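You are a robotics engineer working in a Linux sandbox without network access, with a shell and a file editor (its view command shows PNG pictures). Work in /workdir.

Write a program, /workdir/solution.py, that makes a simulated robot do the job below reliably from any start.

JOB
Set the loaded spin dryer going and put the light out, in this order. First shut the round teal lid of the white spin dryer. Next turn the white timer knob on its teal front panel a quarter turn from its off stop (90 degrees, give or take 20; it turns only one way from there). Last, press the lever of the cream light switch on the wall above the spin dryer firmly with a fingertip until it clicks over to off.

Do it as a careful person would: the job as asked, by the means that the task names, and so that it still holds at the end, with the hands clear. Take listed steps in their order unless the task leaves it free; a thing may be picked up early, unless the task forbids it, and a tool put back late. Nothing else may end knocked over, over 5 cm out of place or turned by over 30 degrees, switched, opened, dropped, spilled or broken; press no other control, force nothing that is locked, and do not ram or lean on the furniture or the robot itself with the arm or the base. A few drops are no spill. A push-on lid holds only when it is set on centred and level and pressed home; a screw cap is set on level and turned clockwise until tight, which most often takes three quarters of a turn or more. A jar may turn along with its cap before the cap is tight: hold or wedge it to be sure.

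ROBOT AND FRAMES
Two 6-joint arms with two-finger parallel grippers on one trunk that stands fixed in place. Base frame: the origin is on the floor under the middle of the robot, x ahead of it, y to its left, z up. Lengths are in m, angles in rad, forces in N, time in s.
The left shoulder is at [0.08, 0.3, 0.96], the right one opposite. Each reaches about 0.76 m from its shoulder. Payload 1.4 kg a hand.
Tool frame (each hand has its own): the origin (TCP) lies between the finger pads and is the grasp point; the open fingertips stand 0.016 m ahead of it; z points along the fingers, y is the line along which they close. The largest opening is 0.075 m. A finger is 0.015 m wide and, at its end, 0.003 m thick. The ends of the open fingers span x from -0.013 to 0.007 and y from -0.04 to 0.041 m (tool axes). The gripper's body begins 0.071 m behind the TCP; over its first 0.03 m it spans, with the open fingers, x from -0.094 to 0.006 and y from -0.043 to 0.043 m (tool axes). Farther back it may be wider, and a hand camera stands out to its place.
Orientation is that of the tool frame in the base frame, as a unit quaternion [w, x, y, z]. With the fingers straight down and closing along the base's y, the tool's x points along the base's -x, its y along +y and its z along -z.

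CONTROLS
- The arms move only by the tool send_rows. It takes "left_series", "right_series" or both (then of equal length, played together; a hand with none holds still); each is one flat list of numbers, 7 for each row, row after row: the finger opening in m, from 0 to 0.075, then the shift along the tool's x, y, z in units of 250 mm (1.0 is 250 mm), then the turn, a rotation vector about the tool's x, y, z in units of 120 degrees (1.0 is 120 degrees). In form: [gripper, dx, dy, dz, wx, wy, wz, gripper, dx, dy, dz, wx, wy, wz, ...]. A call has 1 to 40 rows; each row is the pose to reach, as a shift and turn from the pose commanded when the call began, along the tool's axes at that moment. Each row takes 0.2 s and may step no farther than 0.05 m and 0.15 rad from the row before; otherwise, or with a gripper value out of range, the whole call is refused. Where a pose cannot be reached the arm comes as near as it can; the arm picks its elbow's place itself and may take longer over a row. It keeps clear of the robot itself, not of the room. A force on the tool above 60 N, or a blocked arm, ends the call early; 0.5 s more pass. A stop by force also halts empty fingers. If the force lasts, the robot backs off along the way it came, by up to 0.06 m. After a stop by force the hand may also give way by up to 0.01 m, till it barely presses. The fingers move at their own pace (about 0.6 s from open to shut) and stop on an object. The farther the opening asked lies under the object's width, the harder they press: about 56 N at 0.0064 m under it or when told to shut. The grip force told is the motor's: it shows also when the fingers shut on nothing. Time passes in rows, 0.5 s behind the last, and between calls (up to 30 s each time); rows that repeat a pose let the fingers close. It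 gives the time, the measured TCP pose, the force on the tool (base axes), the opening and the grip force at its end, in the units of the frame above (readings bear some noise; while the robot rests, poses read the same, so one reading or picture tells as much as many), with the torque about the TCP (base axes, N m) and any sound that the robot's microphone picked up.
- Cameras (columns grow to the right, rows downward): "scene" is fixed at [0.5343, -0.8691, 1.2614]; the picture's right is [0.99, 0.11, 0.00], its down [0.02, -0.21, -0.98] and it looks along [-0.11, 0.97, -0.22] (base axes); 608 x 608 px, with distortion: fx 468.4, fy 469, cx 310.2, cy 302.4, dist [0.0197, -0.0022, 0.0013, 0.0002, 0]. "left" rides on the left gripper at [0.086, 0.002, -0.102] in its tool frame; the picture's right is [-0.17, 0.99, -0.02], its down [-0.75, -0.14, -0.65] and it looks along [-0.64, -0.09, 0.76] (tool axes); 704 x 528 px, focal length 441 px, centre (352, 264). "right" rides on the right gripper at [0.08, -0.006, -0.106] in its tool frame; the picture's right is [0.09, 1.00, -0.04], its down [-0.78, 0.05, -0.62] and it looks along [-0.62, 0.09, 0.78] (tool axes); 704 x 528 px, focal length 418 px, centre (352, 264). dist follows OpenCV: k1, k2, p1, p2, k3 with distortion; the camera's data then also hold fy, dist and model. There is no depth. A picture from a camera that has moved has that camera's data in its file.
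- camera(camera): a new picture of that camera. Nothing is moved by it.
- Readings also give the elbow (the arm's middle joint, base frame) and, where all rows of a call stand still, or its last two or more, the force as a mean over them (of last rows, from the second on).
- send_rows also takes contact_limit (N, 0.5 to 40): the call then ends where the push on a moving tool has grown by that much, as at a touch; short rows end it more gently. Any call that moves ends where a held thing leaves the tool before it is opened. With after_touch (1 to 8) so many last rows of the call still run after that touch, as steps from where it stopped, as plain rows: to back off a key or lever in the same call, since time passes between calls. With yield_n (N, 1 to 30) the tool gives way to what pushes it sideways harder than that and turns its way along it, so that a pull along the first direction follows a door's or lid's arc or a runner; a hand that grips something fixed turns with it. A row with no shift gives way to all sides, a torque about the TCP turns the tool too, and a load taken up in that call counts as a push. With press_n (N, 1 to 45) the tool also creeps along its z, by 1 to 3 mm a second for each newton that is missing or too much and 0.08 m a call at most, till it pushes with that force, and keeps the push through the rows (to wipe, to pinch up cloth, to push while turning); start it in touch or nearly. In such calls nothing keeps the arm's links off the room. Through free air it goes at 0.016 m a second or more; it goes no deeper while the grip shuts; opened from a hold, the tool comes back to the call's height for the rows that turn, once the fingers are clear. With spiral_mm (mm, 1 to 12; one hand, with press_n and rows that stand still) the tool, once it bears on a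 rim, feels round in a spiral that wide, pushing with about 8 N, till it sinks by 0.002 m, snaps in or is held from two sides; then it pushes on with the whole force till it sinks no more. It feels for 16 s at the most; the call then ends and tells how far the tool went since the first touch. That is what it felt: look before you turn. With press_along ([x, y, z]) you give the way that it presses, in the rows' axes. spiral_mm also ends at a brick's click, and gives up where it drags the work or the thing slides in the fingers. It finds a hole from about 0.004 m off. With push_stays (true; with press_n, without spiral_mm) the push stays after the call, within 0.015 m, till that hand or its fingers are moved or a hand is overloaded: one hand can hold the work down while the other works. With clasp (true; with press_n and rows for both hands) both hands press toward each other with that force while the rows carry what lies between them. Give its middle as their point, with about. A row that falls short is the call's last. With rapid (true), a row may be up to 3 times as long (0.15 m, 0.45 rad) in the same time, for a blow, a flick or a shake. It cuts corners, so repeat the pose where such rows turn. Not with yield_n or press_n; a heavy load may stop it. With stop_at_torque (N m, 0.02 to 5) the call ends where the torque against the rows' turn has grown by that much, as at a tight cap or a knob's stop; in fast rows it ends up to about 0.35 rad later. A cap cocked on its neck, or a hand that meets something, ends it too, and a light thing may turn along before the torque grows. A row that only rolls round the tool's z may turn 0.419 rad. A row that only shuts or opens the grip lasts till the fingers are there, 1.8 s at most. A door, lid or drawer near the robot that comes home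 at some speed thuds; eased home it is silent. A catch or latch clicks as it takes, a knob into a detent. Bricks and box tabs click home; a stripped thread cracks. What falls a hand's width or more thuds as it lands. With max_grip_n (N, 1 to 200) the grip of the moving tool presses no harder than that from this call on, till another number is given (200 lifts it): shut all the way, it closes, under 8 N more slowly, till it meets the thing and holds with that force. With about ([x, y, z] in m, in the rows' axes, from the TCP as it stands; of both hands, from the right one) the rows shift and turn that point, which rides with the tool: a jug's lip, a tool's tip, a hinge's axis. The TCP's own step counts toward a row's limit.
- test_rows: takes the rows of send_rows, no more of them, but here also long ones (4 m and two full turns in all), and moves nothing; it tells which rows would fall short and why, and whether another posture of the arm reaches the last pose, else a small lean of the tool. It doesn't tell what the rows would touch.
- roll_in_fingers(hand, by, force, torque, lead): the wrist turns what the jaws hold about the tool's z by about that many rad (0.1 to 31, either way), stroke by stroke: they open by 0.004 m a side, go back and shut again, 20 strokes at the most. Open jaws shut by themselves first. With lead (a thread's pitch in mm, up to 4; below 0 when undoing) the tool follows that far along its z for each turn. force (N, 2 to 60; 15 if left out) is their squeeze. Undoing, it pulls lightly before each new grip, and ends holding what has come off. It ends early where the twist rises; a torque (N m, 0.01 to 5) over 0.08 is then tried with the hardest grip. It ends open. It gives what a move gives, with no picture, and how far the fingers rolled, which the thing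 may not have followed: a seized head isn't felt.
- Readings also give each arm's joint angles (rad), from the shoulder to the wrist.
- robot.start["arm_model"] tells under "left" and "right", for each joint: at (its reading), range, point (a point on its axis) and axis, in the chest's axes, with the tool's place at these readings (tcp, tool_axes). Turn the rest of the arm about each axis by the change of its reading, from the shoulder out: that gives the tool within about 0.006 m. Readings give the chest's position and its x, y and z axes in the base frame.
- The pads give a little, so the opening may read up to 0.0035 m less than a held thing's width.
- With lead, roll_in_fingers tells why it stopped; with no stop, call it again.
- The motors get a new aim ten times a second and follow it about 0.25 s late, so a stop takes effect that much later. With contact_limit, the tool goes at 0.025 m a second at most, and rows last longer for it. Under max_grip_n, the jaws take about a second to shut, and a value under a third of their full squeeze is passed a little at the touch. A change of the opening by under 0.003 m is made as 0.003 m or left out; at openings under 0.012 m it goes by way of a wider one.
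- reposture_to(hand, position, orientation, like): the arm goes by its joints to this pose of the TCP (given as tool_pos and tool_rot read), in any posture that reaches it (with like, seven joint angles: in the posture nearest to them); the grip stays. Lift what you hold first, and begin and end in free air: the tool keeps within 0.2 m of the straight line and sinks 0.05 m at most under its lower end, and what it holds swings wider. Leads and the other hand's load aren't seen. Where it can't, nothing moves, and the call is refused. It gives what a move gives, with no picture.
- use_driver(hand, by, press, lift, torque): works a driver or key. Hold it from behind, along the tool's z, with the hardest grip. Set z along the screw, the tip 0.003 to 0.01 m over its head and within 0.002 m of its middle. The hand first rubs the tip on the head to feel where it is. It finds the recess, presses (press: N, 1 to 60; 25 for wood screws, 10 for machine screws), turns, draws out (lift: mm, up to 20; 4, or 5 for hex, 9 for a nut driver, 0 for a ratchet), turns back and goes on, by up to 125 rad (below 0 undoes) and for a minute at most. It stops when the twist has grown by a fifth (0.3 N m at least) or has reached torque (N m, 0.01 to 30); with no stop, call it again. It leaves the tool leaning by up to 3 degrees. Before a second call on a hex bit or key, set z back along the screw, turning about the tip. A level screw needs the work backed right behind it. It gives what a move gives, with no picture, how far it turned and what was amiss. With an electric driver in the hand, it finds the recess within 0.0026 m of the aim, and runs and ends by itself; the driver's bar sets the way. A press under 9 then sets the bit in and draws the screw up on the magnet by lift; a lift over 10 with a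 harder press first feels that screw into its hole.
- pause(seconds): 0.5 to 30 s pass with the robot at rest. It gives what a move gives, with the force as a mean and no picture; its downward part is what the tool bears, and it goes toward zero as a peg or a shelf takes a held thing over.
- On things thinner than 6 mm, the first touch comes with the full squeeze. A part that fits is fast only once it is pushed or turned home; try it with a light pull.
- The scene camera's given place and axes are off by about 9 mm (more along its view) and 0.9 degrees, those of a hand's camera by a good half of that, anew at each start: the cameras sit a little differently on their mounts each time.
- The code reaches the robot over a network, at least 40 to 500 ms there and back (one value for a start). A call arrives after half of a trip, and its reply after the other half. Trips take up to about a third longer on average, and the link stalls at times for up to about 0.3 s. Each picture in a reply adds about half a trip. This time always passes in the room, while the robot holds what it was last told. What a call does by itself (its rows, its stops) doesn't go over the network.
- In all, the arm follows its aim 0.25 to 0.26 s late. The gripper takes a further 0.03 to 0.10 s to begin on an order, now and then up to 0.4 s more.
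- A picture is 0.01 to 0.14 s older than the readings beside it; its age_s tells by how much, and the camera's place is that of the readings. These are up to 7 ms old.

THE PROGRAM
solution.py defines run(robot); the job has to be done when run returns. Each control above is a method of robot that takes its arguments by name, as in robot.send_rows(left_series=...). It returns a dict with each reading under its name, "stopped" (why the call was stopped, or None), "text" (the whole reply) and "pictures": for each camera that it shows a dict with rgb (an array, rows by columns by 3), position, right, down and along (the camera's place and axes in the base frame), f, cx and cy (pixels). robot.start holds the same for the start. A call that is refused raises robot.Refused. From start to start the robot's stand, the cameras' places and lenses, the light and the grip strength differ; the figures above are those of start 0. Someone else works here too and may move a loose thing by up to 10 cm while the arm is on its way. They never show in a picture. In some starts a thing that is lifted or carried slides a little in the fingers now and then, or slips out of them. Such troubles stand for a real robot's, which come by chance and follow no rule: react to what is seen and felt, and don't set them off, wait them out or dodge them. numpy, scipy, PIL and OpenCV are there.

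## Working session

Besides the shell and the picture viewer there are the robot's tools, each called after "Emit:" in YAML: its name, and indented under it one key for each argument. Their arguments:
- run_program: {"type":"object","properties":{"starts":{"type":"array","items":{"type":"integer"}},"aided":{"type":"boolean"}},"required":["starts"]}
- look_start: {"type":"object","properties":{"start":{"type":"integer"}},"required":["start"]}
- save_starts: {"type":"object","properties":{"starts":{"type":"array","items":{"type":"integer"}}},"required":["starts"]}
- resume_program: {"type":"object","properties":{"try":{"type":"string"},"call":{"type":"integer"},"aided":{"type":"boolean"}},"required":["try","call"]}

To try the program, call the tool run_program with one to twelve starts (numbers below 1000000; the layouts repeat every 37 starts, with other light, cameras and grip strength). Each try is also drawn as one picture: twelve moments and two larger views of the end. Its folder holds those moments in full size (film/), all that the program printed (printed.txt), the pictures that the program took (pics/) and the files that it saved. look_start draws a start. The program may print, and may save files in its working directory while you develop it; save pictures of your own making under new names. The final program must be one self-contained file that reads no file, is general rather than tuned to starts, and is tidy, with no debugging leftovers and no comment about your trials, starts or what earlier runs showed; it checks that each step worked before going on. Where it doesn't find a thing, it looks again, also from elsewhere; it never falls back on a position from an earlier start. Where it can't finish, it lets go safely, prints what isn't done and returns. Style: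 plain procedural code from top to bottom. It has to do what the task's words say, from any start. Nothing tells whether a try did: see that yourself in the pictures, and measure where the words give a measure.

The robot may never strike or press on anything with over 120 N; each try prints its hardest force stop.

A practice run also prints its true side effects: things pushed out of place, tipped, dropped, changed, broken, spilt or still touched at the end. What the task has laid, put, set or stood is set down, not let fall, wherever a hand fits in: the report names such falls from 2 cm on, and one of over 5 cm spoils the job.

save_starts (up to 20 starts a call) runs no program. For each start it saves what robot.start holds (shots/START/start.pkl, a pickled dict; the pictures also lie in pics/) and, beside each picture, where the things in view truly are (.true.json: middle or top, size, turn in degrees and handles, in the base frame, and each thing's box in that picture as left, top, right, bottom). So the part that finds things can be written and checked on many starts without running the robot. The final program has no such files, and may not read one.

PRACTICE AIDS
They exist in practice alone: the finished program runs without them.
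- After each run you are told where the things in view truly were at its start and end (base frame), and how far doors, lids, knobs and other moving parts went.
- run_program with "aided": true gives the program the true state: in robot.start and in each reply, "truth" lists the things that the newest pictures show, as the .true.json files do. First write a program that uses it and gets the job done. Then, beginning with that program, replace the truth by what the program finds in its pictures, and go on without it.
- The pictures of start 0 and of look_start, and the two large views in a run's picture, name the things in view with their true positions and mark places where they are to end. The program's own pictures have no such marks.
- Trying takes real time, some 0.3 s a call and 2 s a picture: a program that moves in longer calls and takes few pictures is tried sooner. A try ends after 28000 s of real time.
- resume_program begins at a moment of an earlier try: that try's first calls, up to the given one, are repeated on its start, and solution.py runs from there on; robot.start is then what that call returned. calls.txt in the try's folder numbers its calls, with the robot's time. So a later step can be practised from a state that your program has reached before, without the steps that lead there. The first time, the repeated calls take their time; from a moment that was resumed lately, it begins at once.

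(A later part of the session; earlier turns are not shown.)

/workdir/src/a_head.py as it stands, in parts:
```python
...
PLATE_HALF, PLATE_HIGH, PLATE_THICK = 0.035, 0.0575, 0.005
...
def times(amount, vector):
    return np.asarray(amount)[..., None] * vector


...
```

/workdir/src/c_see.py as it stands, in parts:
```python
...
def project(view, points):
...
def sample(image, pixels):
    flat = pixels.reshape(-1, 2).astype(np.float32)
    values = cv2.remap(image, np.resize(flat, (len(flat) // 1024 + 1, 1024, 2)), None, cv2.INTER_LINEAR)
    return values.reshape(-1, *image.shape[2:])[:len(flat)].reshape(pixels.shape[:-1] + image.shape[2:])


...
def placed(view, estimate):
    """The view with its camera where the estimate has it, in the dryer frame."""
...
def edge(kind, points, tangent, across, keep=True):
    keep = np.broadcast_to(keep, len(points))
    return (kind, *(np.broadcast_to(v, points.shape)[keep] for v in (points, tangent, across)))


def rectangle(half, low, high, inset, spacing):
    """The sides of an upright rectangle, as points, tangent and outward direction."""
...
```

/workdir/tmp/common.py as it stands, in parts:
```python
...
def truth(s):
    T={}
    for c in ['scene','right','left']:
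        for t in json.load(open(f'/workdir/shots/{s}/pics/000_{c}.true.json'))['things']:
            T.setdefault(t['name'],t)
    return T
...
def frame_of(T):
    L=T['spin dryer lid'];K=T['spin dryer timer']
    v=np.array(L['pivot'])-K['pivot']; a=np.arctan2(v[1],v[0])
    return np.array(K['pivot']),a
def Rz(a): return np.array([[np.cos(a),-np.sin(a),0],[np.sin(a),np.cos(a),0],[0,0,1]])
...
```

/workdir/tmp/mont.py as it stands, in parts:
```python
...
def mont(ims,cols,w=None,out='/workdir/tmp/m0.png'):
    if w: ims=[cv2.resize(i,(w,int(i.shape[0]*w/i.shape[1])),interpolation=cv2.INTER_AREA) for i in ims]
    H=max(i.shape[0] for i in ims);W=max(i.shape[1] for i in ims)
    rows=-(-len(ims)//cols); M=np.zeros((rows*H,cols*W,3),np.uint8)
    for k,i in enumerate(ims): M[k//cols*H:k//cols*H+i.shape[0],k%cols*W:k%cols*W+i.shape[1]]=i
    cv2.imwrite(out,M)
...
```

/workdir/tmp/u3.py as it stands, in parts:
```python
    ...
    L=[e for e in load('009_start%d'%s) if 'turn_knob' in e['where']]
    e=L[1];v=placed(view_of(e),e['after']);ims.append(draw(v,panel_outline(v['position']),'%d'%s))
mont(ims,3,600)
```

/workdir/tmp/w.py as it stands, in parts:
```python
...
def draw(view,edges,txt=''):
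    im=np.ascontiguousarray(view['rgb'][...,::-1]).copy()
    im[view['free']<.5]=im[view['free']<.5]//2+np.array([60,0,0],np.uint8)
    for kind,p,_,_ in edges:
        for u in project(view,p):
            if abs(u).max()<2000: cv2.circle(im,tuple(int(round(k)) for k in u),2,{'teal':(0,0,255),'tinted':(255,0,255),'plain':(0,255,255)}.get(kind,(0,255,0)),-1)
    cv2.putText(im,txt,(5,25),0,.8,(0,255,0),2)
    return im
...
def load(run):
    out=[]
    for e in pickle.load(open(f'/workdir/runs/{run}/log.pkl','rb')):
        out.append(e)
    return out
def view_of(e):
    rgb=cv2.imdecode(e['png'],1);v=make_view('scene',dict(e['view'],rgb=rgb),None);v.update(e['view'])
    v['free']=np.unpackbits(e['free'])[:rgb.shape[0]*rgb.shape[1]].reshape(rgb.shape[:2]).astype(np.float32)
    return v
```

```bash
cd /workdir && cat src/d_lid.py src/e_knob.py src/f_switch.py src/g_run.py; cat build.sh dev/dbg.py; cat tmp/ed.py tmp/w.py tmp/sim.py
```

```text
# The lid

def on_lid(angle, vectors):
    """Vectors of the lid's own frame in the dryer's axes."""
    return (lid_axes(angle) @ vectors[..., None])[..., 0]


def hook_poses(bearing, skew, slant, side, angle, overlap):
    """Poses of the open hand astride the lid's rim, at a bearing round it from its front."""
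    outward, back = (times(np.cos(b), X) + times(np.sin(b), Y) for b in (bearing, bearing + skew))
    lean = np.minimum(angle, np.radians(76))
    z = on_lid(lean, times(np.sin(slant), Z) - times(np.cos(slant), back))
    behind = on_lid(lean, times(np.cos(slant), Z) + times(np.sin(slant), back))
    rear_tip = HINGE + on_lid(angle, LID_MID * X + times(LID_R - overlap, outward) + 0.02 * Z)
    y = times(side, behind)
    return rear_tip - OPEN / 2 * behind - FINGERTIP[2] * z, np.stack([np.cross(y, z), y, z], -1)


def lower_lid(job):
    """Puts a finger behind the raised lid and draws it forward till its top can be reached."""
    bearing, skew, slant, side = (v[:, None] for v in grid(np.outer([-1, 1], [0.65, 0.85, 1.05, 1.25]),
                                                           [-0.6, -0.3, 0.0, 0.3], [0.2, 0.4, 0.55], [-1, 1]))
    angles = np.r_[[job["lid"]] * 2, np.linspace(job["lid"], 0.62, 7), 0.66, 0.66]
    overlaps = np.r_[-0.05, -0.01, [0.035] * 8, -0.05]
    dislike = 0.5 * (abs(abs(bearing) - 1.05) + abs(skew) + abs(slant - 0.4))
    plan = choose(job, *hook_poses(bearing, skew, slant, side, angles, overlaps), OPEN, dislike, angles)
    if plan is None:
        raise RuntimeError("the lid's rim is out of reach")
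    hand, pos, rot = plan
    travel(job, hand, joints_for(job, hand, pos[0], rot[0]), OPEN)
    follow(job, hand, pos[:3], rot[:3], OPEN)
    follow(job, hand, pos[3:], rot[3:], OPEN)
    job["lid"] = angles[-1]


def press_lid(job, overshoot):
    """Pushes the lid down with the shut fingers; tells whether they came down to the top of a shut lid."""
    across, heading, slope, roll = (v[:, None] for v in grid([-0.07, 0.07], np.radians(np.arange(-90, 91, 15)),
                                                             [0.6, 0.8, 1.0, 1.2], np.linspace(-1.5, 1.5, 7)))
    angles = np.r_[np.linspace(job["lid"] + 0.25, 0.0, 7), 0.3]
    tips = HINGE + on_lid(angles, 0.24 * X + times(across, Y))
    fingers = times(np.cos(heading), X) + times(np.sin(heading), Y) - times(np.tan(slope - 0.3 * angles), Z)
    rot = pointing(fingers) @ turn(times(roll, Z))
    dislike = 0.5 * abs(slope - 1.0) + 0.1 * abs(roll) + 0.1 * abs(heading)
    plan = choose(job, tips - rot @ FINGERTIP, rot, SHUT, dislike, np.minimum(angles, job["lid"]))
    if plan is None:
        raise RuntimeError("the lid's top is out of reach")
    hand, pos, rot = plan
    travel(job, hand, joints_for(job, hand, pos[0], rot[0]), SHUT)
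    follow(job, hand, pos[:-1], rot[:-1], SHUT)
    follow(job, hand, pos[-2] - overshoot * Z, rot[-2], SHUT, pace=0.08)
    height = tool_place(job, hand)[2] - pos[-2, 2]
    follow(job, hand, pos[-2:], rot[-2:], SHUT)
    job["lid"] = max(height, 0.0) / 0.24
    return height < 0.012


def shut_lid(job):
    for overshoot in (0.04, 0.04, 0.06, 0.09, 0.12):
        felt_shut = False
        if job["lid"] > np.radians(50):
            lower_lid(job)
        else:
            felt_shut = press_lid(job, overshoot)
        read_lid(job)
        if felt_shut and job["lid"] < np.radians(4):
            return
    raise RuntimeError("the lid does not stay shut")


# The timer knob

def knob_angle(job, view):
    """How far the knob's red mark stands clockwise from the off stop on its left, or None if it is not seen."""
    view = placed(view, job["estimate"])
    face = -KNOB_HEIGHT * X
    around = np.stack(grid(*[np.linspace(-KNOB_R, KNOB_R, 121)] * 2, [0]), -1)
    pixels = project(view, face + around[np.linalg.norm(around, axis=1) < KNOB_R] @ view["axes"].T)
    red, green, blue = sample(view["log"], pixels).T
    redness = (red - green - np.maximum(green - blue, 0)) * (sample(view["free"], pixels) > 0.99)
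    marked = redness > max(0.2, 0.6 * redness.max())
    if marked.sum() < 15:
        return None
    angles = np.radians(np.arange(-10, 150))
    marks = project(view, face + MARK_R * (times(np.cos(angles), Y) + times(np.sin(angles), Z)))
    return angles[np.linalg.norm(marks - np.median(pixels[marked], 0), axis=1).argmin()]


def plan_stroke(job):
    """The hand and its poses for going in to the knob, giving it a quarter turn and drawing back.

    Where the wrist is short of room, the fingers rock a little on the knob as they turn it.
    """
    slant, flatten, skew, middle, roll = (v[:, None] for v in grid(
        np.radians(np.arange(10, 47, 4)), [0.0, 0.2], [0.0, 0.1, 0.2], np.radians(np.arange(-90, 91, 5)), [0, np.pi]))
    progress = np.r_[0, 0, np.linspace(0, 1, 9), 1]
    stand_off = np.r_[0.065, 0.03, np.zeros(9), 0.05]
    rot = (turn(times(2.5 * stand_off, Y)) @ turn(times(middle + (progress - 0.5) * np.radians(92), X))
           @ turn(times(skew * (1 - 2 * progress), Z)) @ turn(times(slant - flatten * progress * (2 - progress), Y))
           @ pointing(X) @ turn(times(roll, Z)))
    pos = -0.015 * X - rot @ PADS - times(stand_off, rot[..., 2])
    plan = choose(job, pos, rot, OPEN, 0.5 * slant + 0.7 * flatten + 1.5 * skew)
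    if plan is None:
        raise RuntimeError("the timer knob is out of reach")
    return plan


def turn_knob(job, squeeze):
    """Turns the knob in one stroke, as it runs back once it is let go; gives the angle at which it was let go."""
    hand, pos, rot = plan_stroke(job)
    travel(job, hand, joints_for(job, hand, pos[0], rot[0]), OPEN)
    if not track_dryer(job, take_view(job, hand), panel_outline):
        raise RuntimeError("the front panel is not where it was seen")
    lead = settle(job, hand, pos[1], rot[1], OPEN, np.zeros(3))
    lead = settle(job, hand, pos[2], rot[2], OPEN, lead)
    set_fingers(job, hand, SHUT, squeeze)
    angle, way_out = None, 0
    if abs(job["reading"][hand + "_finger_gap"] - 2 * KNOB_R) < 0.007:
        follow(job, hand, pos[3:-1] + lead / 2, rot[3:-1], SHUT, pace=0.6)
        view = take_view(job, hand)
        track_dryer(job, view, panel_outline)
        angle, way_out = knob_angle(job, view), -1
    set_fingers(job, hand, OPEN)
    follow(job, hand, pos[way_out], rot[way_out], OPEN)
    tuck(job, hand)
    return angle


def set_timer(job):
    for squeeze in (25, 45, 60):
        angle = turn_knob(job, squeeze)
        print("KNOB", angle and np.degrees(angle))
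        return


def switch_off(job):
    S = np.array([0.408, 0.14, 0.575])
    hand = "left"
    postures, directions = viewpoints(job, hand, np.array([WALL_X, 0.1, 0.55]), 0.3, 0.45)
    travel(job, hand, postures[directions[:, 0].argmin()], OPEN)
    take_view(job, hand)
    heading, rise = (v[:, None] for v in grid(np.radians(np.arange(-60, 61, 5)), np.radians(np.arange(-20, 41, 5))))
    rot = pointing(times(np.cos(heading), X) + times(np.sin(heading), Y) + times(np.tan(rise), Z)).repeat(5, 1)
    tips = S - 0.007 * X + times([0.025, 0.025, 0.025, -0.02, -0.02], Z) - times([0.07, 0.03, 0, 0, 0.05], rot[..., 2])
    hand, pos, rot = choose(job, tips - rot @ FINGERTIP, rot, SHUT, 0.3 * abs(heading) + abs(rise))
    travel(job, hand, joints_for(job, hand, pos[0], rot[0]), OPEN)
    take_view(job, hand)
    follow(job, hand, pos[1], rot[1], SHUT)
    take_view(job, hand)
    follow(job, hand, pos[0], rot[0], SHUT)


def run(robot):
    job = {"robot": robot, "reading": robot.start, "aim": {}, "lid": np.radians(60), "mount": {},
           "estimate": np.zeros(len(SPREAD)), "covariance": np.diag(SPREAD ** 2),
           "finger pictures": {hand: [make_view(hand, robot.start["pictures"][hand], robot.start)["log"]]
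                               for hand in HANDS}}
    find_dryer(job)
    read_lid(job)
    for hand in HANDS:
        survey(job, hand)
    shut_lid(job)
    set_timer(job)
    switch_off(job)
    for hand in HANDS:
        tuck(job, hand)
#!/bin/bash
cd /workdir
cat src/[a-g]_*.py > solution.py
[ "$1" = final ] || cat dev/dbg.py >> solution.py
python3 -m py_compile solution.py && wc -l solution.py


import pickle, traceback
np.set_printoptions(precision=3, suppress=True, linewidth=220)
LOG = []
def _truth(job):
    t = job["reading"].get("truth")
    if not t: return ""
    T = {x["name"]: x for x in (t["things"] if isinstance(t, dict) else t)}
    return [T[k]["now"] if k in T else None for k in ["spin dryer lid", "spin dryer timer", "sink light switch"]]
def _wrap(name, after=None, before=None):
    f = globals().get(name)
    if f is None: return
    def g(*a, **k):
        if before: before(*a, **k)
        r = f(*a, **k)
        if after: after(r, *a, **k)
        return r
    globals()[name] = g
def _play(r, job, hand, aims, gap, *a, **k):
    R = job["reading"]; o, D = dryer_frame(job["estimate"])
    err = (read_pose(R, hand)[0] - forward(hand, job["aim"][hand])[0]) @ D
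    extra = {k: v for k, v in R.items() if not k.startswith(("left", "right", "chest", "time", "text", "pictures", "truth", "stopped"))}
    lines = [l for l in R["text"].split("\n") if not l.startswith(("left", "right", "chest", "time"))]
    print("   ", hand[0], "t", R["time_s"], "at", tool_place(job, hand), "lag", (err * 1000).round(), "F", (R[hand + "_contact_force"] @ D).round(), "g", R[hand + "_finger_gap"], _truth(job), extra or "", lines or "")
_wrap("play", _play)
def _view(v, job, name):
    LOG.append(dict(view={k: x for k, x in v.items() if k not in ("log", "teal", "free", "rgb", "yellow")}, png=cv2.imencode(".png", v["rgb"])[1], reading={k: x for k, x in job["reading"].items() if k != "pictures"},
                    free=np.packbits(v["free"] > 0.5), estimate=job["estimate"].copy(), covariance=job["covariance"].copy(), lid=job["lid"], where=[f.name for f in traceback.extract_stack() if f.name not in ("g", "_view")][3:]))
    print("  view", len(LOG) - 1, name)
_wrap("take_view", _view)
_E = [0]
def _acc0(job, *a): _E[0] = [tool_place(job, h) for h in HANDS] + [job["estimate"][SWITCH].copy()]
def _acc(r, job, fits, *a):
    b = max(fits, key=lambda f: f[0] * f[1], default=(0, 0))
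    print("  fit", r, b[0], round(b[1], 2), "jump", *[((tool_place(job, h) - e) * 1000).round() for h, e in zip(HANDS, _E[0])], "dryer", job["estimate"][:4], "sw", job["estimate"][SWITCH])
    LOG[-1]["after"] = job["estimate"].copy()
_wrap("accept", _acc, _acc0)
def _choose(r, job, pos, rot, gap, dislike, lid=None, **k):
    if r is None: return print("  choose NONE")
    q = joints_for(job, *r)
    print("  choose", r[0], "z", r[2][0][:, 2], "x", r[2][0][:, 0], "joint %.2f" % joint_room(job, r[0], q).min(), "room %.3f" % clearance(job, r[0], q, gap, lid, True).min())
_wrap("choose", _choose)
_wrap("read_lid", lambda r, job: print("LID", np.degrees(job["lid"]).round(1), _truth(job)))
_wrap("read_knob", lambda r, job, h: print("KNOB", np.degrees(r).round(1), _truth(job)))
_wrap("press_lid", lambda r, job, o: print("felt", r, round(job["lid"] * 0.25, 4)))
for _n in ["survey", "lower_lid", "press_lid", "turn_knob", "switch_off", "press_lever", "back_off"]:
    _wrap(_n, None, lambda *a, _n=_n, **k: print(_n))
for _n in ["lever_votes", "press_lever", "read_lever"]:
    _wrap(_n, lambda r, *a, _n=_n, **k: print(_n, "->", r))
_run = run
def run(robot):
    import contextlib
    try:
        with open("trace.txt", "w") as f, contextlib.redirect_stdout(f): _run(robot)
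    except Exception as e: print("EXC", repr(e), [(f.name, f.lineno) for f in traceback.extract_tb(e.__traceback__) if f.name != "g"])
    pickle.dump(LOG, open("log.pkl", "wb"))
    print(" | ".join(l.strip() for l in open("trace.txt") if l[0] != " "))
def sub(f,a,b):
    f='/workdir/src/'+f
    s=open(f).read();assert s.count(a)==1,(f,a,s.count(a));open(f,'w').write(s.replace(a,b))
def cut(f,a,b,new):
    f='/workdir/src/'+f
    s=open(f).read();i=s.index(a);j=s.index(b,i+1) if b else len(s);open(f,'w').write(s[:i]+new+s[j:])
from common import *
from mont import mont
import time,glob
for f in sorted(glob.glob('/workdir/src/[a-f]_*.py')): exec(compile(open(f).read(),f,'exec'))
def draw(view,edges,txt=''):
    im=np.ascontiguousarray(view['rgb'][...,::-1]).copy()
    im[view['free']<.5]=im[view['free']<.5]//2+np.array([60,0,0],np.uint8)
    for kind,p,_,_ in edges:
        for u in project(view,p):
            if abs(u).max()<2000: cv2.circle(im,tuple(int(round(k)) for k in u),2,{'teal':(0,0,255),'tinted':(255,0,255),'plain':(0,255,255)}.get(kind,(0,255,0)),-1)
    cv2.putText(im,txt,(5,25),0,.8,(0,255,0),2)
    return im
class Fake:
    def pause(s,seconds): return s.r
    def camera(s,camera): return {'pictures':{camera:s.p}}
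def newjob(): return {'robot':Fake(),'estimate':np.zeros(len(SPREAD)),'covariance':np.diag(SPREAD**2),'finger pictures':{'left':[],'right':[]},'mount':{}}
def feed(job,n,r,p):
    job['robot'].r=r;job['robot'].p=p;return take_view(job,n)
_acc=accept
LAST=[0]
def accept(job,fits,*n):
    LAST[0]=[(int(f[0]),round(float(f[1]),2)) for f in fits];return _acc(job,fits,*n)
def load(run):
    out=[]
    for e in pickle.load(open(f'/workdir/runs/{run}/log.pkl','rb')):
        out.append(e)
    return out
def view_of(e):
    rgb=cv2.imdecode(e['png'],1);v=make_view('scene',dict(e['view'],rgb=rgb),None);v.update(e['view'])
    v['free']=np.unpackbits(e['free'])[:rgb.shape[0]*rgb.shape[1]].reshape(rgb.shape[:2]).astype(np.float32)
    return v
# kinematic dry run of all the planning, on all layouts, with random joint offsets
exec(open('w.py').read())
import sys
class Kin:
    Refused=ValueError
    def __init__(s,d):
        s.start=d;s.r={k:v for k,v in d.items() if k!='pictures'};s.p={h:read_pose(d,h) for h in HANDS};s.r['stopped']=None;s.rows=0;s.worst=1
    def out(s):
        for h in HANDS:
            x,y,z,w=Rotation.from_matrix(s.p[h][1]).as_quat();s.r[h+'_tool_pos']=list(s.p[h][0]);s.r[h+'_tool_rot']=[w,x,y,z]
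        return dict(s.r)
    def pause(s,seconds): return s.out()
    def reposture_to(s,**k): return s.out()
    def send_rows(s,left_series=None,right_series=None,**k):
        h='left' if left_series else 'right';rows=np.reshape(left_series or right_series,(-1,7));s.rows+=len(rows)
        p,R=s.p[h];P=np.r_[[p],p+rows[:,1:4]@R.T*.25];RR=np.r_[[R],R@turn(rows[:,4:]*np.radians(120))]
        assert np.linalg.norm(np.diff(P,axis=0),axis=1).max()<.05 and Rotation.from_matrix(RR[:-1].transpose(0,2,1)@RR[1:]).magnitude().max()<.15
        s.p[h]=P[-1],RR[-1];s.r[h+'_finger_gap']=.038 if rows[-1,0]==0 and s.knob else rows[-1,0]
        return s.out()
take_view=lambda job,n:None
track_dryer=lambda *a:True
knob_angle=lambda *a:1.57
track_switch=lambda *a:True
_ch=choose;INFO=[]
def choose(job,pos,rot,gap,dislike,lid=None,**k):
    r=_ch(job,pos,rot,gap,dislike,lid,**k)
    if r is None: INFO.append('NONE');return r
    q=joints_for(job,*r);z=r[2][len(q)//2][:,2]
    mm=np.minimum(q-LOW,HIGH-q);INFO.append('%s h%3d p%3d j%.2f c%.3f'%(r[0][0]+'%2d,%d'%np.unravel_index(mm.argmin(),mm.shape),np.degrees(np.arctan2(z[1],z[0])),np.degrees(np.arcsin(z[2])),joint_room(job,r[0],q).min(),clearance(job,r[0],q,gap,lid,True).min())+(' k%2d'%np.degrees(abs(r[2][2][0,1])) if len(q)==12 else ''));return r
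rng=np.random.default_rng(int(sys.argv[1]))
for s in range(37):
    d=start(s);T=truth(s);o,a=frame_of(T);job=newjob();rb=job['robot']=Kin(d);rb.knob=False
    job.update(reading=d,aim={},lid=np.radians(rng.uniform(40,92)));job['way back']={};job['estimate'][:4]=np.r_[o+rng.normal(size=3)*.008,a];job['estimate'][25:]=rng.normal(size=12)*SPREAD[25:]*.8
    job['estimate'][[28,34]]+=.03
    job['estimate'][SWITCH]=.408,.14,.575
    INFO.clear();t=time.time();l0=job['lid']
    try:
        for h in HANDS: anchor(job,h);play(job,h,[np.r_[job['aim'][h][0],TUCKED]],OPEN)
        for h in HANDS: tuck(job,h)
        for h in HANDS: survey(job,h)
        if job['lid']>np.radians(50): lower_lid(job)
        else: INFO.append(' '*24)
        for h in HANDS: tuck(job,h)
        press_lid(job,.04)
        for h in HANDS: tuck(job,h)
        rb.knob=True
        turn_knob(job,25);rb.knob=False
        if 'press_lever' in globals():
            plan=plan_press(job);travel(job,plan[0],joints_for(job,plan[0],plan[1][0],plan[2][0]),OPEN)
        else: switch_off(job)
        for h in HANDS: tuck(job,h)
    except (RuntimeError,TypeError,ValueError) as e: INFO.append('ERR '+str(e))
    print('%2d %2d'%(s,np.degrees(l0)),' | '.join(INFO),rb.rows,'%.1fs'%(time.time()-t))
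```

```bash
cd /workdir/tmp && cat mont.py common.py u3.py; cat > v1.py <<'EOF'
exec(open('w.py').read())
ims=[]
for s in (21,32,36):
    for e in load(f'009_start{s}'):
        if 'switch_off' in e['where']:
            v=view_of(e);P=placed(v,e['estimate'])
            S=np.array([.408,.14,.575])
            ed=[edge('plain',S+p,t,o) for p,t,o in rectangle(PLATE_HALF,-PLATE_HIGH,PLATE_HIGH,0.0,.02)]
            ims.append(draw(P,ed,f'{s}'));print(s,P['position']-S)
mont(ims,3)
EOF
python3 v1.py
```

```text
import sys,cv2,numpy as np
def mont(ims,cols,w=None,out='/workdir/tmp/m0.png'):
    if w: ims=[cv2.resize(i,(w,int(i.shape[0]*w/i.shape[1])),interpolation=cv2.INTER_AREA) for i in ims]
    H=max(i.shape[0] for i in ims);W=max(i.shape[1] for i in ims)
    rows=-(-len(ims)//cols); M=np.zeros((rows*H,cols*W,3),np.uint8)
    for k,i in enumerate(ims): M[k//cols*H:k//cols*H+i.shape[0],k%cols*W:k%cols*W+i.shape[1]]=i
    cv2.imwrite(out,M)
if __name__=='__main__':
    mont([cv2.imread(f) for f in sys.argv[3:]],int(sys.argv[1]),int(sys.argv[2]))
import json,pickle,numpy as np,glob,os
def truth(s):
    T={}
    for c in ['scene','right','left']:
        for t in json.load(open(f'/workdir/shots/{s}/pics/000_{c}.true.json'))['things']:
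            T.setdefault(t['name'],t)
    return T
def start(s): return pickle.load(open(f'/workdir/shots/{s}/start.pkl','rb'))
def allstarts(): return sorted(int(os.path.basename(p)) for p in glob.glob('/workdir/shots/*'))
import cv2
np.set_printoptions(precision=4,suppress=True,linewidth=200)
def frame_of(T):
    L=T['spin dryer lid'];K=T['spin dryer timer']
    v=np.array(L['pivot'])-K['pivot']; a=np.arctan2(v[1],v[0])
    return np.array(K['pivot']),a
def Rz(a): return np.array([[np.cos(a),-np.sin(a),0],[np.sin(a),np.cos(a),0],[0,0,1]])
def proj(p,X):
    d=X-p['position']; z=d@p['along']; x=d@p['right']/z; y=d@p['down']/z
    if 'dist' in p:
        k1,k2,p1,p2,k3=p['dist']; r2=x*x+y*y; g=1+k1*r2+k2*r2**2+k3*r2**3
        x,y=x*g+2*p1*x*y+p2*(r2+2*x*x), y*g+p1*(r2+2*y*y)+2*p2*x*y
    return np.stack([p['f']*x+p['cx'],p.get('fy',p['f'])*y+p['cy']],-1)
def rect(p,o,u,v,ur,vr,res):
    U,V=np.meshgrid(np.arange(*ur,res),np.arange(*vr,res))
    q=proj(p,o+U[...,None]*u+V[...,None]*v).astype(np.float32)
    return cv2.remap(p['rgb'],q[...,0],q[...,1],cv2.INTER_CUBIC)[...,::-1]
exec(open('w.py').read())
ims=[]
for s in [21,32,36,18,2,10]:
    L=[e for e in load('009_start%d'%s) if 'turn_knob' in e['where']]
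    e=L[1];v=placed(view_of(e),e['after']);ims.append(draw(v,panel_outline(v['position']),'%d'%s))
mont(ims,3,600)
21 [-0.3563  0.0581 -0.006 ]
21 [-0.1864  0.0637 -0.0498]
21 [-0.1499  0.0536 -0.0527]
32 [-0.4245 -0.0086 -0.0254]
32 [-0.206   0.0172 -0.0519]
32 [-0.1642  0.0152 -0.0525]
36 [-0.4233  0.0427 -0.0552]
36 [-0.1733  0.0687 -0.0849]
36 [-0.1356  0.0569 -0.0727]
```

View /workdir/tmp/m0.png

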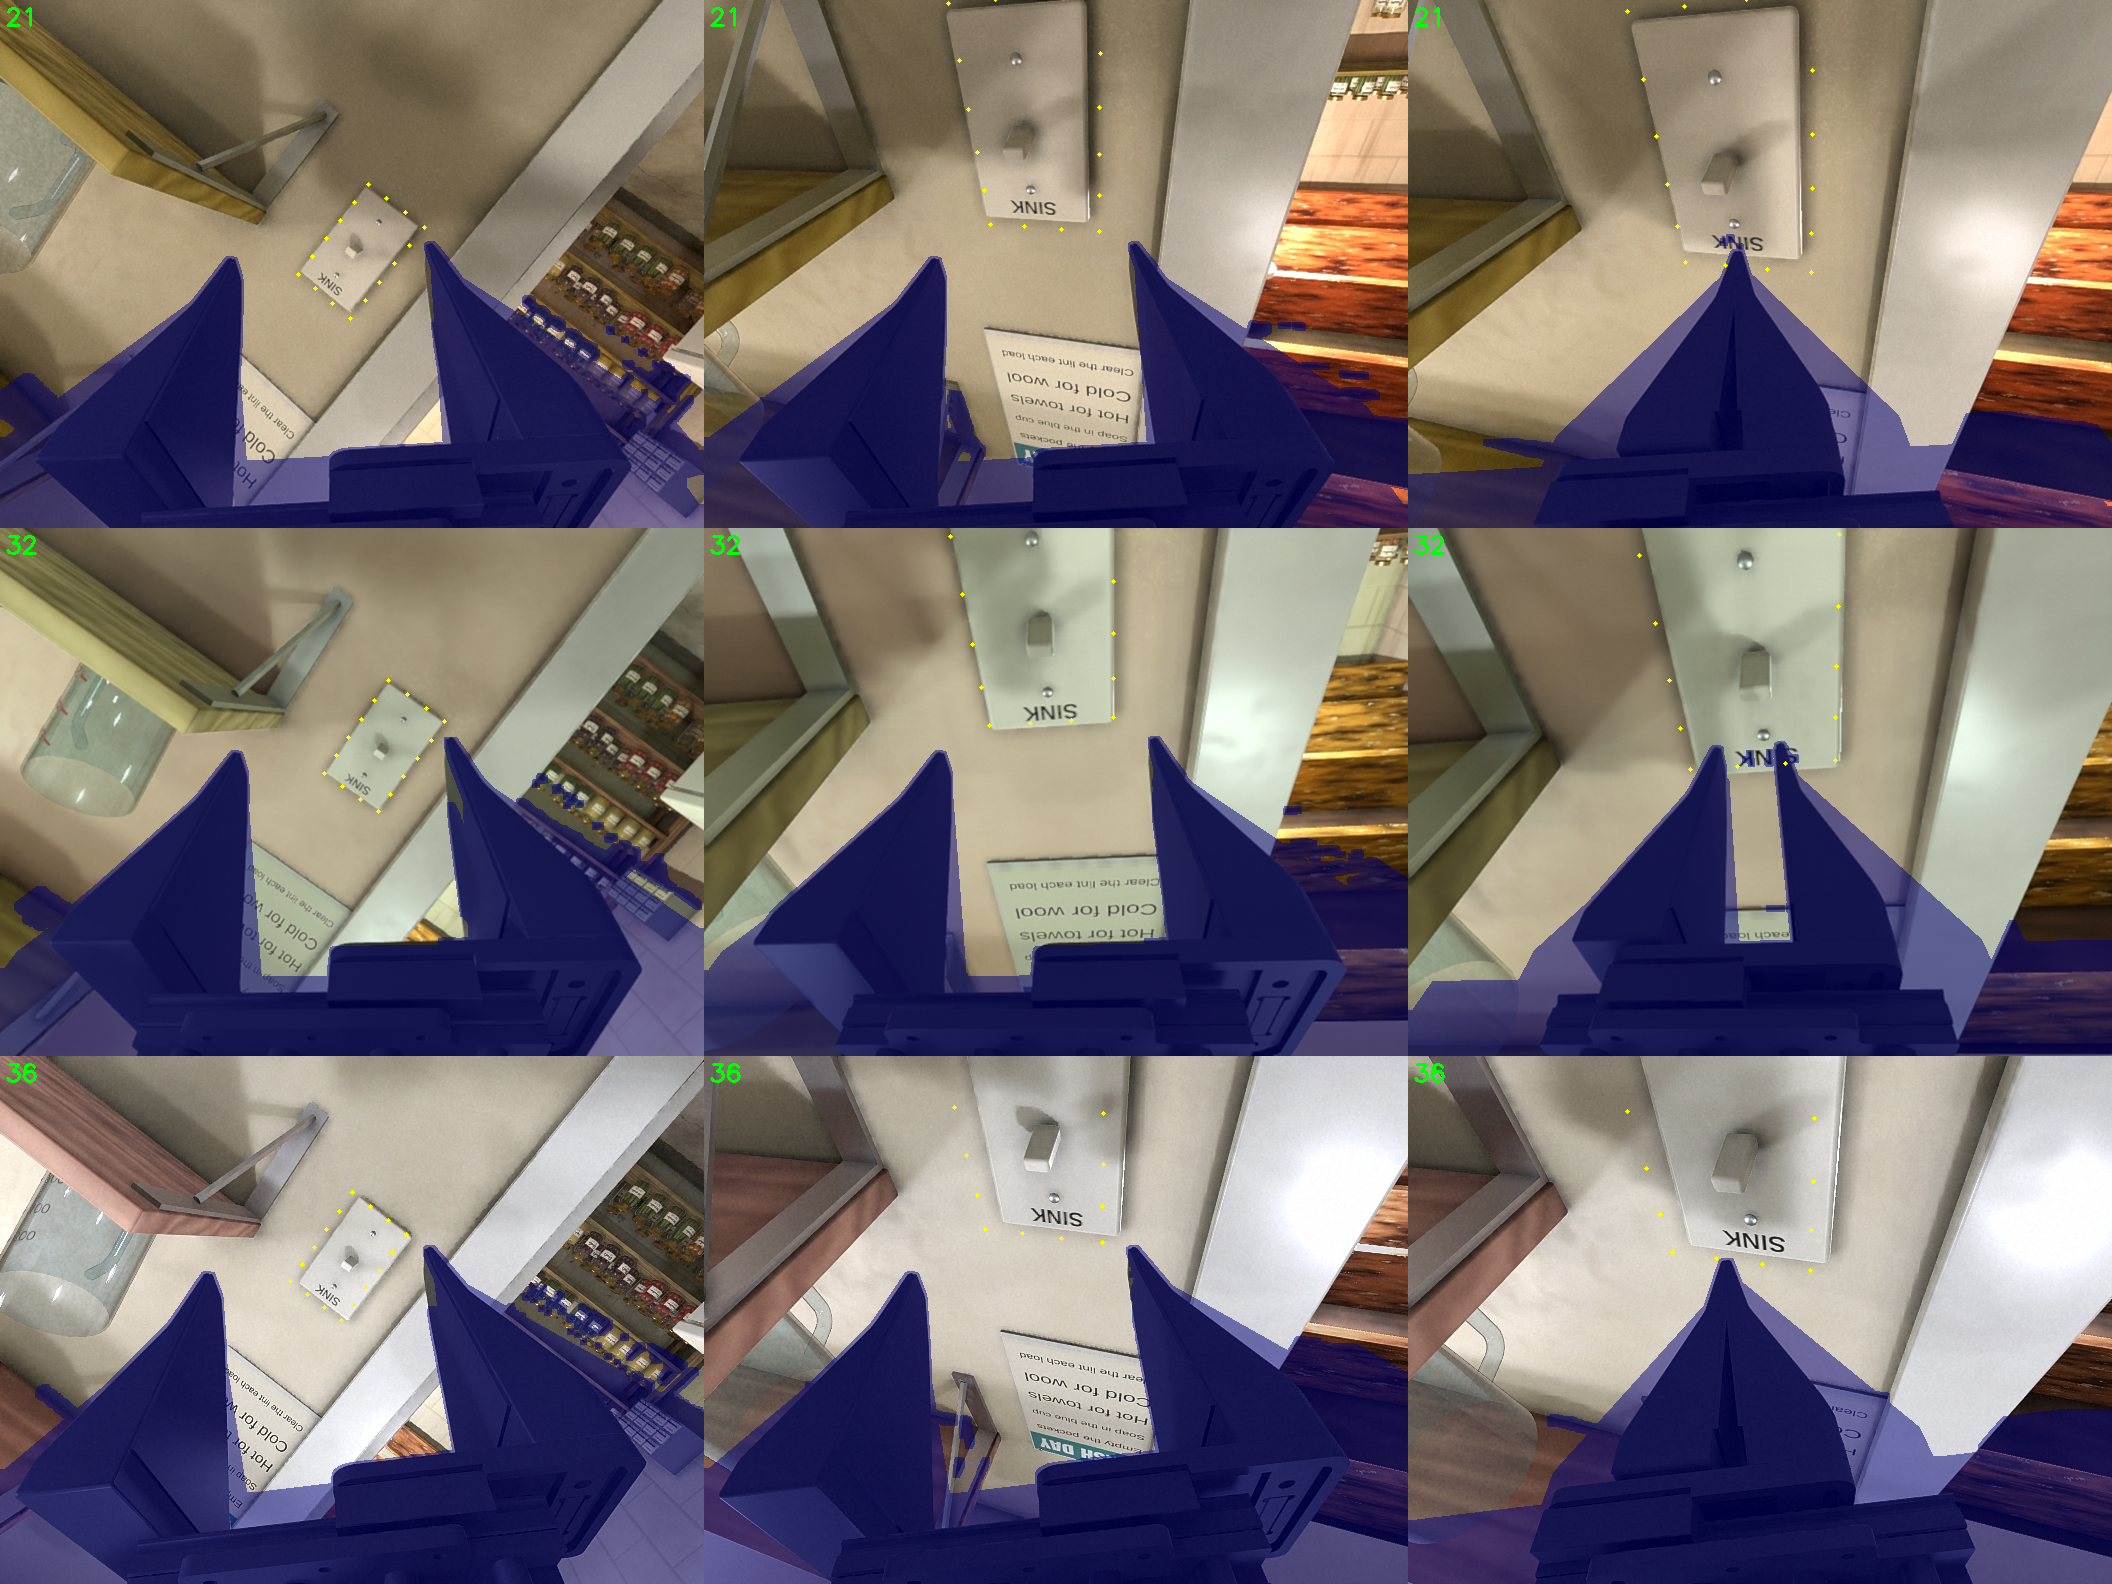

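```bash
cd /workdir/tmp && tail -14 ../runs/009_start32/trace.txt | cut -c1-200; python3 - <<'EOF'
from common import *
for s in range(0,40,3):
    T=truth(s)
    if 'sink light switch' in T:
        t=T['sink light switch'];o,a=frame_of(T)
        print(s,(np.array(t['pivot'])-o)@Rz(a),{k:v for k,v in t.items() if k in('size','now','goes','range')})
print(t)
EOF
cat > v2.py <<'EOF'
exec(open('w.py').read())
ims=[]
for s in (21,32,36,18,2,10):
    for e in load(f'009_start{s}'):
        if 'switch_off' in e['where']:
            v=view_of(e);P=placed(v,e['estimate'])
            S=np.array([.408,.14,.575])
            z,y=np.mgrid[.08:-.08:-.00025,.05:-.05:-.00025]
            px=project(P,S+times(y,Y)+times(z,Z))
            ims.append(sample(v['rgb'],px)[...,::-1])
mont(ims[0::3]+ims[1::3],6,330)
EOF
python3 v2.py
```

```text
    l t 119.4 at [-0.048 -0.011  0.037] lag [ 3.  4. -5.] F [ 3.  6. -0.] g 0.0749 [-0.0, 68.9, 36.0]  
    l t 125.1 at [0.046 0.19  0.332] lag [ 0. -0.  1.] F [ 1. -1.  4.] g 0.0749 [-0.0, 17.3, 36.0]  
KNOB None
switch_off
    l t 128.7 at [0.121 0.129 0.576] lag [ 0. -2. -3.] F [ 1.  2. -6.] g 0.0749 [-0.0, 3.9, 36.0]  
  view 16 left
  choose left z [1. 0. 0.] x [ 0.  0. -1.] joint 0.52 room 0.029
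    l t 135.3 at [0.313 0.144 0.604] lag [-2.  4.  4.] F [-0.  1.  0.] g 0.0749 [-0.0, 3.9, 36.0]  
  view 17 left
    l t 137.7 at [0.354 0.14  0.602] lag [-1. -0.  2.] F [-5.  4. -6.] g 0.0499 [-0.0, 3.9, 36.0]  
  view 18 left
    l t 140.1 at [0.318 0.139 0.601] lag [ 3. -1.  1.] F [ 3. -2.  4.] g 0.0 [-0.0, 3.9, 36.0]  
    l t 145.0 at [0.045 0.187 0.331] lag [ 2. -3.  0.] F [-1. -3.  0.] g 0.0749 [-0.0, 3.9, 36.0]  
    r t 146.2 at [-0.451  0.297  0.332] lag [-0. -1.  1.] F [ 1. -0.  0.] g 0.0749 [-0.0, 3.9, 36.0]  
0 [0.4084 0.1396 0.575 ] {'now': 36.0}
3 [0.4084 0.1396 0.575 ] {'now': 36.0}
6 [0.4078 0.1403 0.575 ] {'now': 36.0}
9 [0.4082 0.1398 0.575 ] {'now': 36.0}
12 [0.4077 0.1403 0.575 ] {'now': 36.0}
18 [0.4085 0.1396 0.575 ] {'now': 36.0}
21 [0.4078 0.14   0.575 ] {'now': 36.0}
24 [0.4084 0.1399 0.575 ] {'now': 36.0}
27 [0.4081 0.1407 0.575 ] {'now': 36.0}
30 [0.4083 0.1402 0.575 ] {'now': 36.0}
33 [0.4077 0.1393 0.575 ] {'now': 36.0}
39 [0.4086 0.1405 0.575 ] {'now': 36.0}
{'name': 'sink light switch', 'centre': [0.703, 0.27, 1.246], 'handles': [[0.7, 0.266, 1.248]], 'moves': 'turns', 'axis': [-0.78, 0.62, 0.0], 'pivot': [0.709, 0.279, 1.243], 'now': 36.0, 'shut_open': [0.0, 36.0], 'box': [381, 171, 390, 177]}
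```

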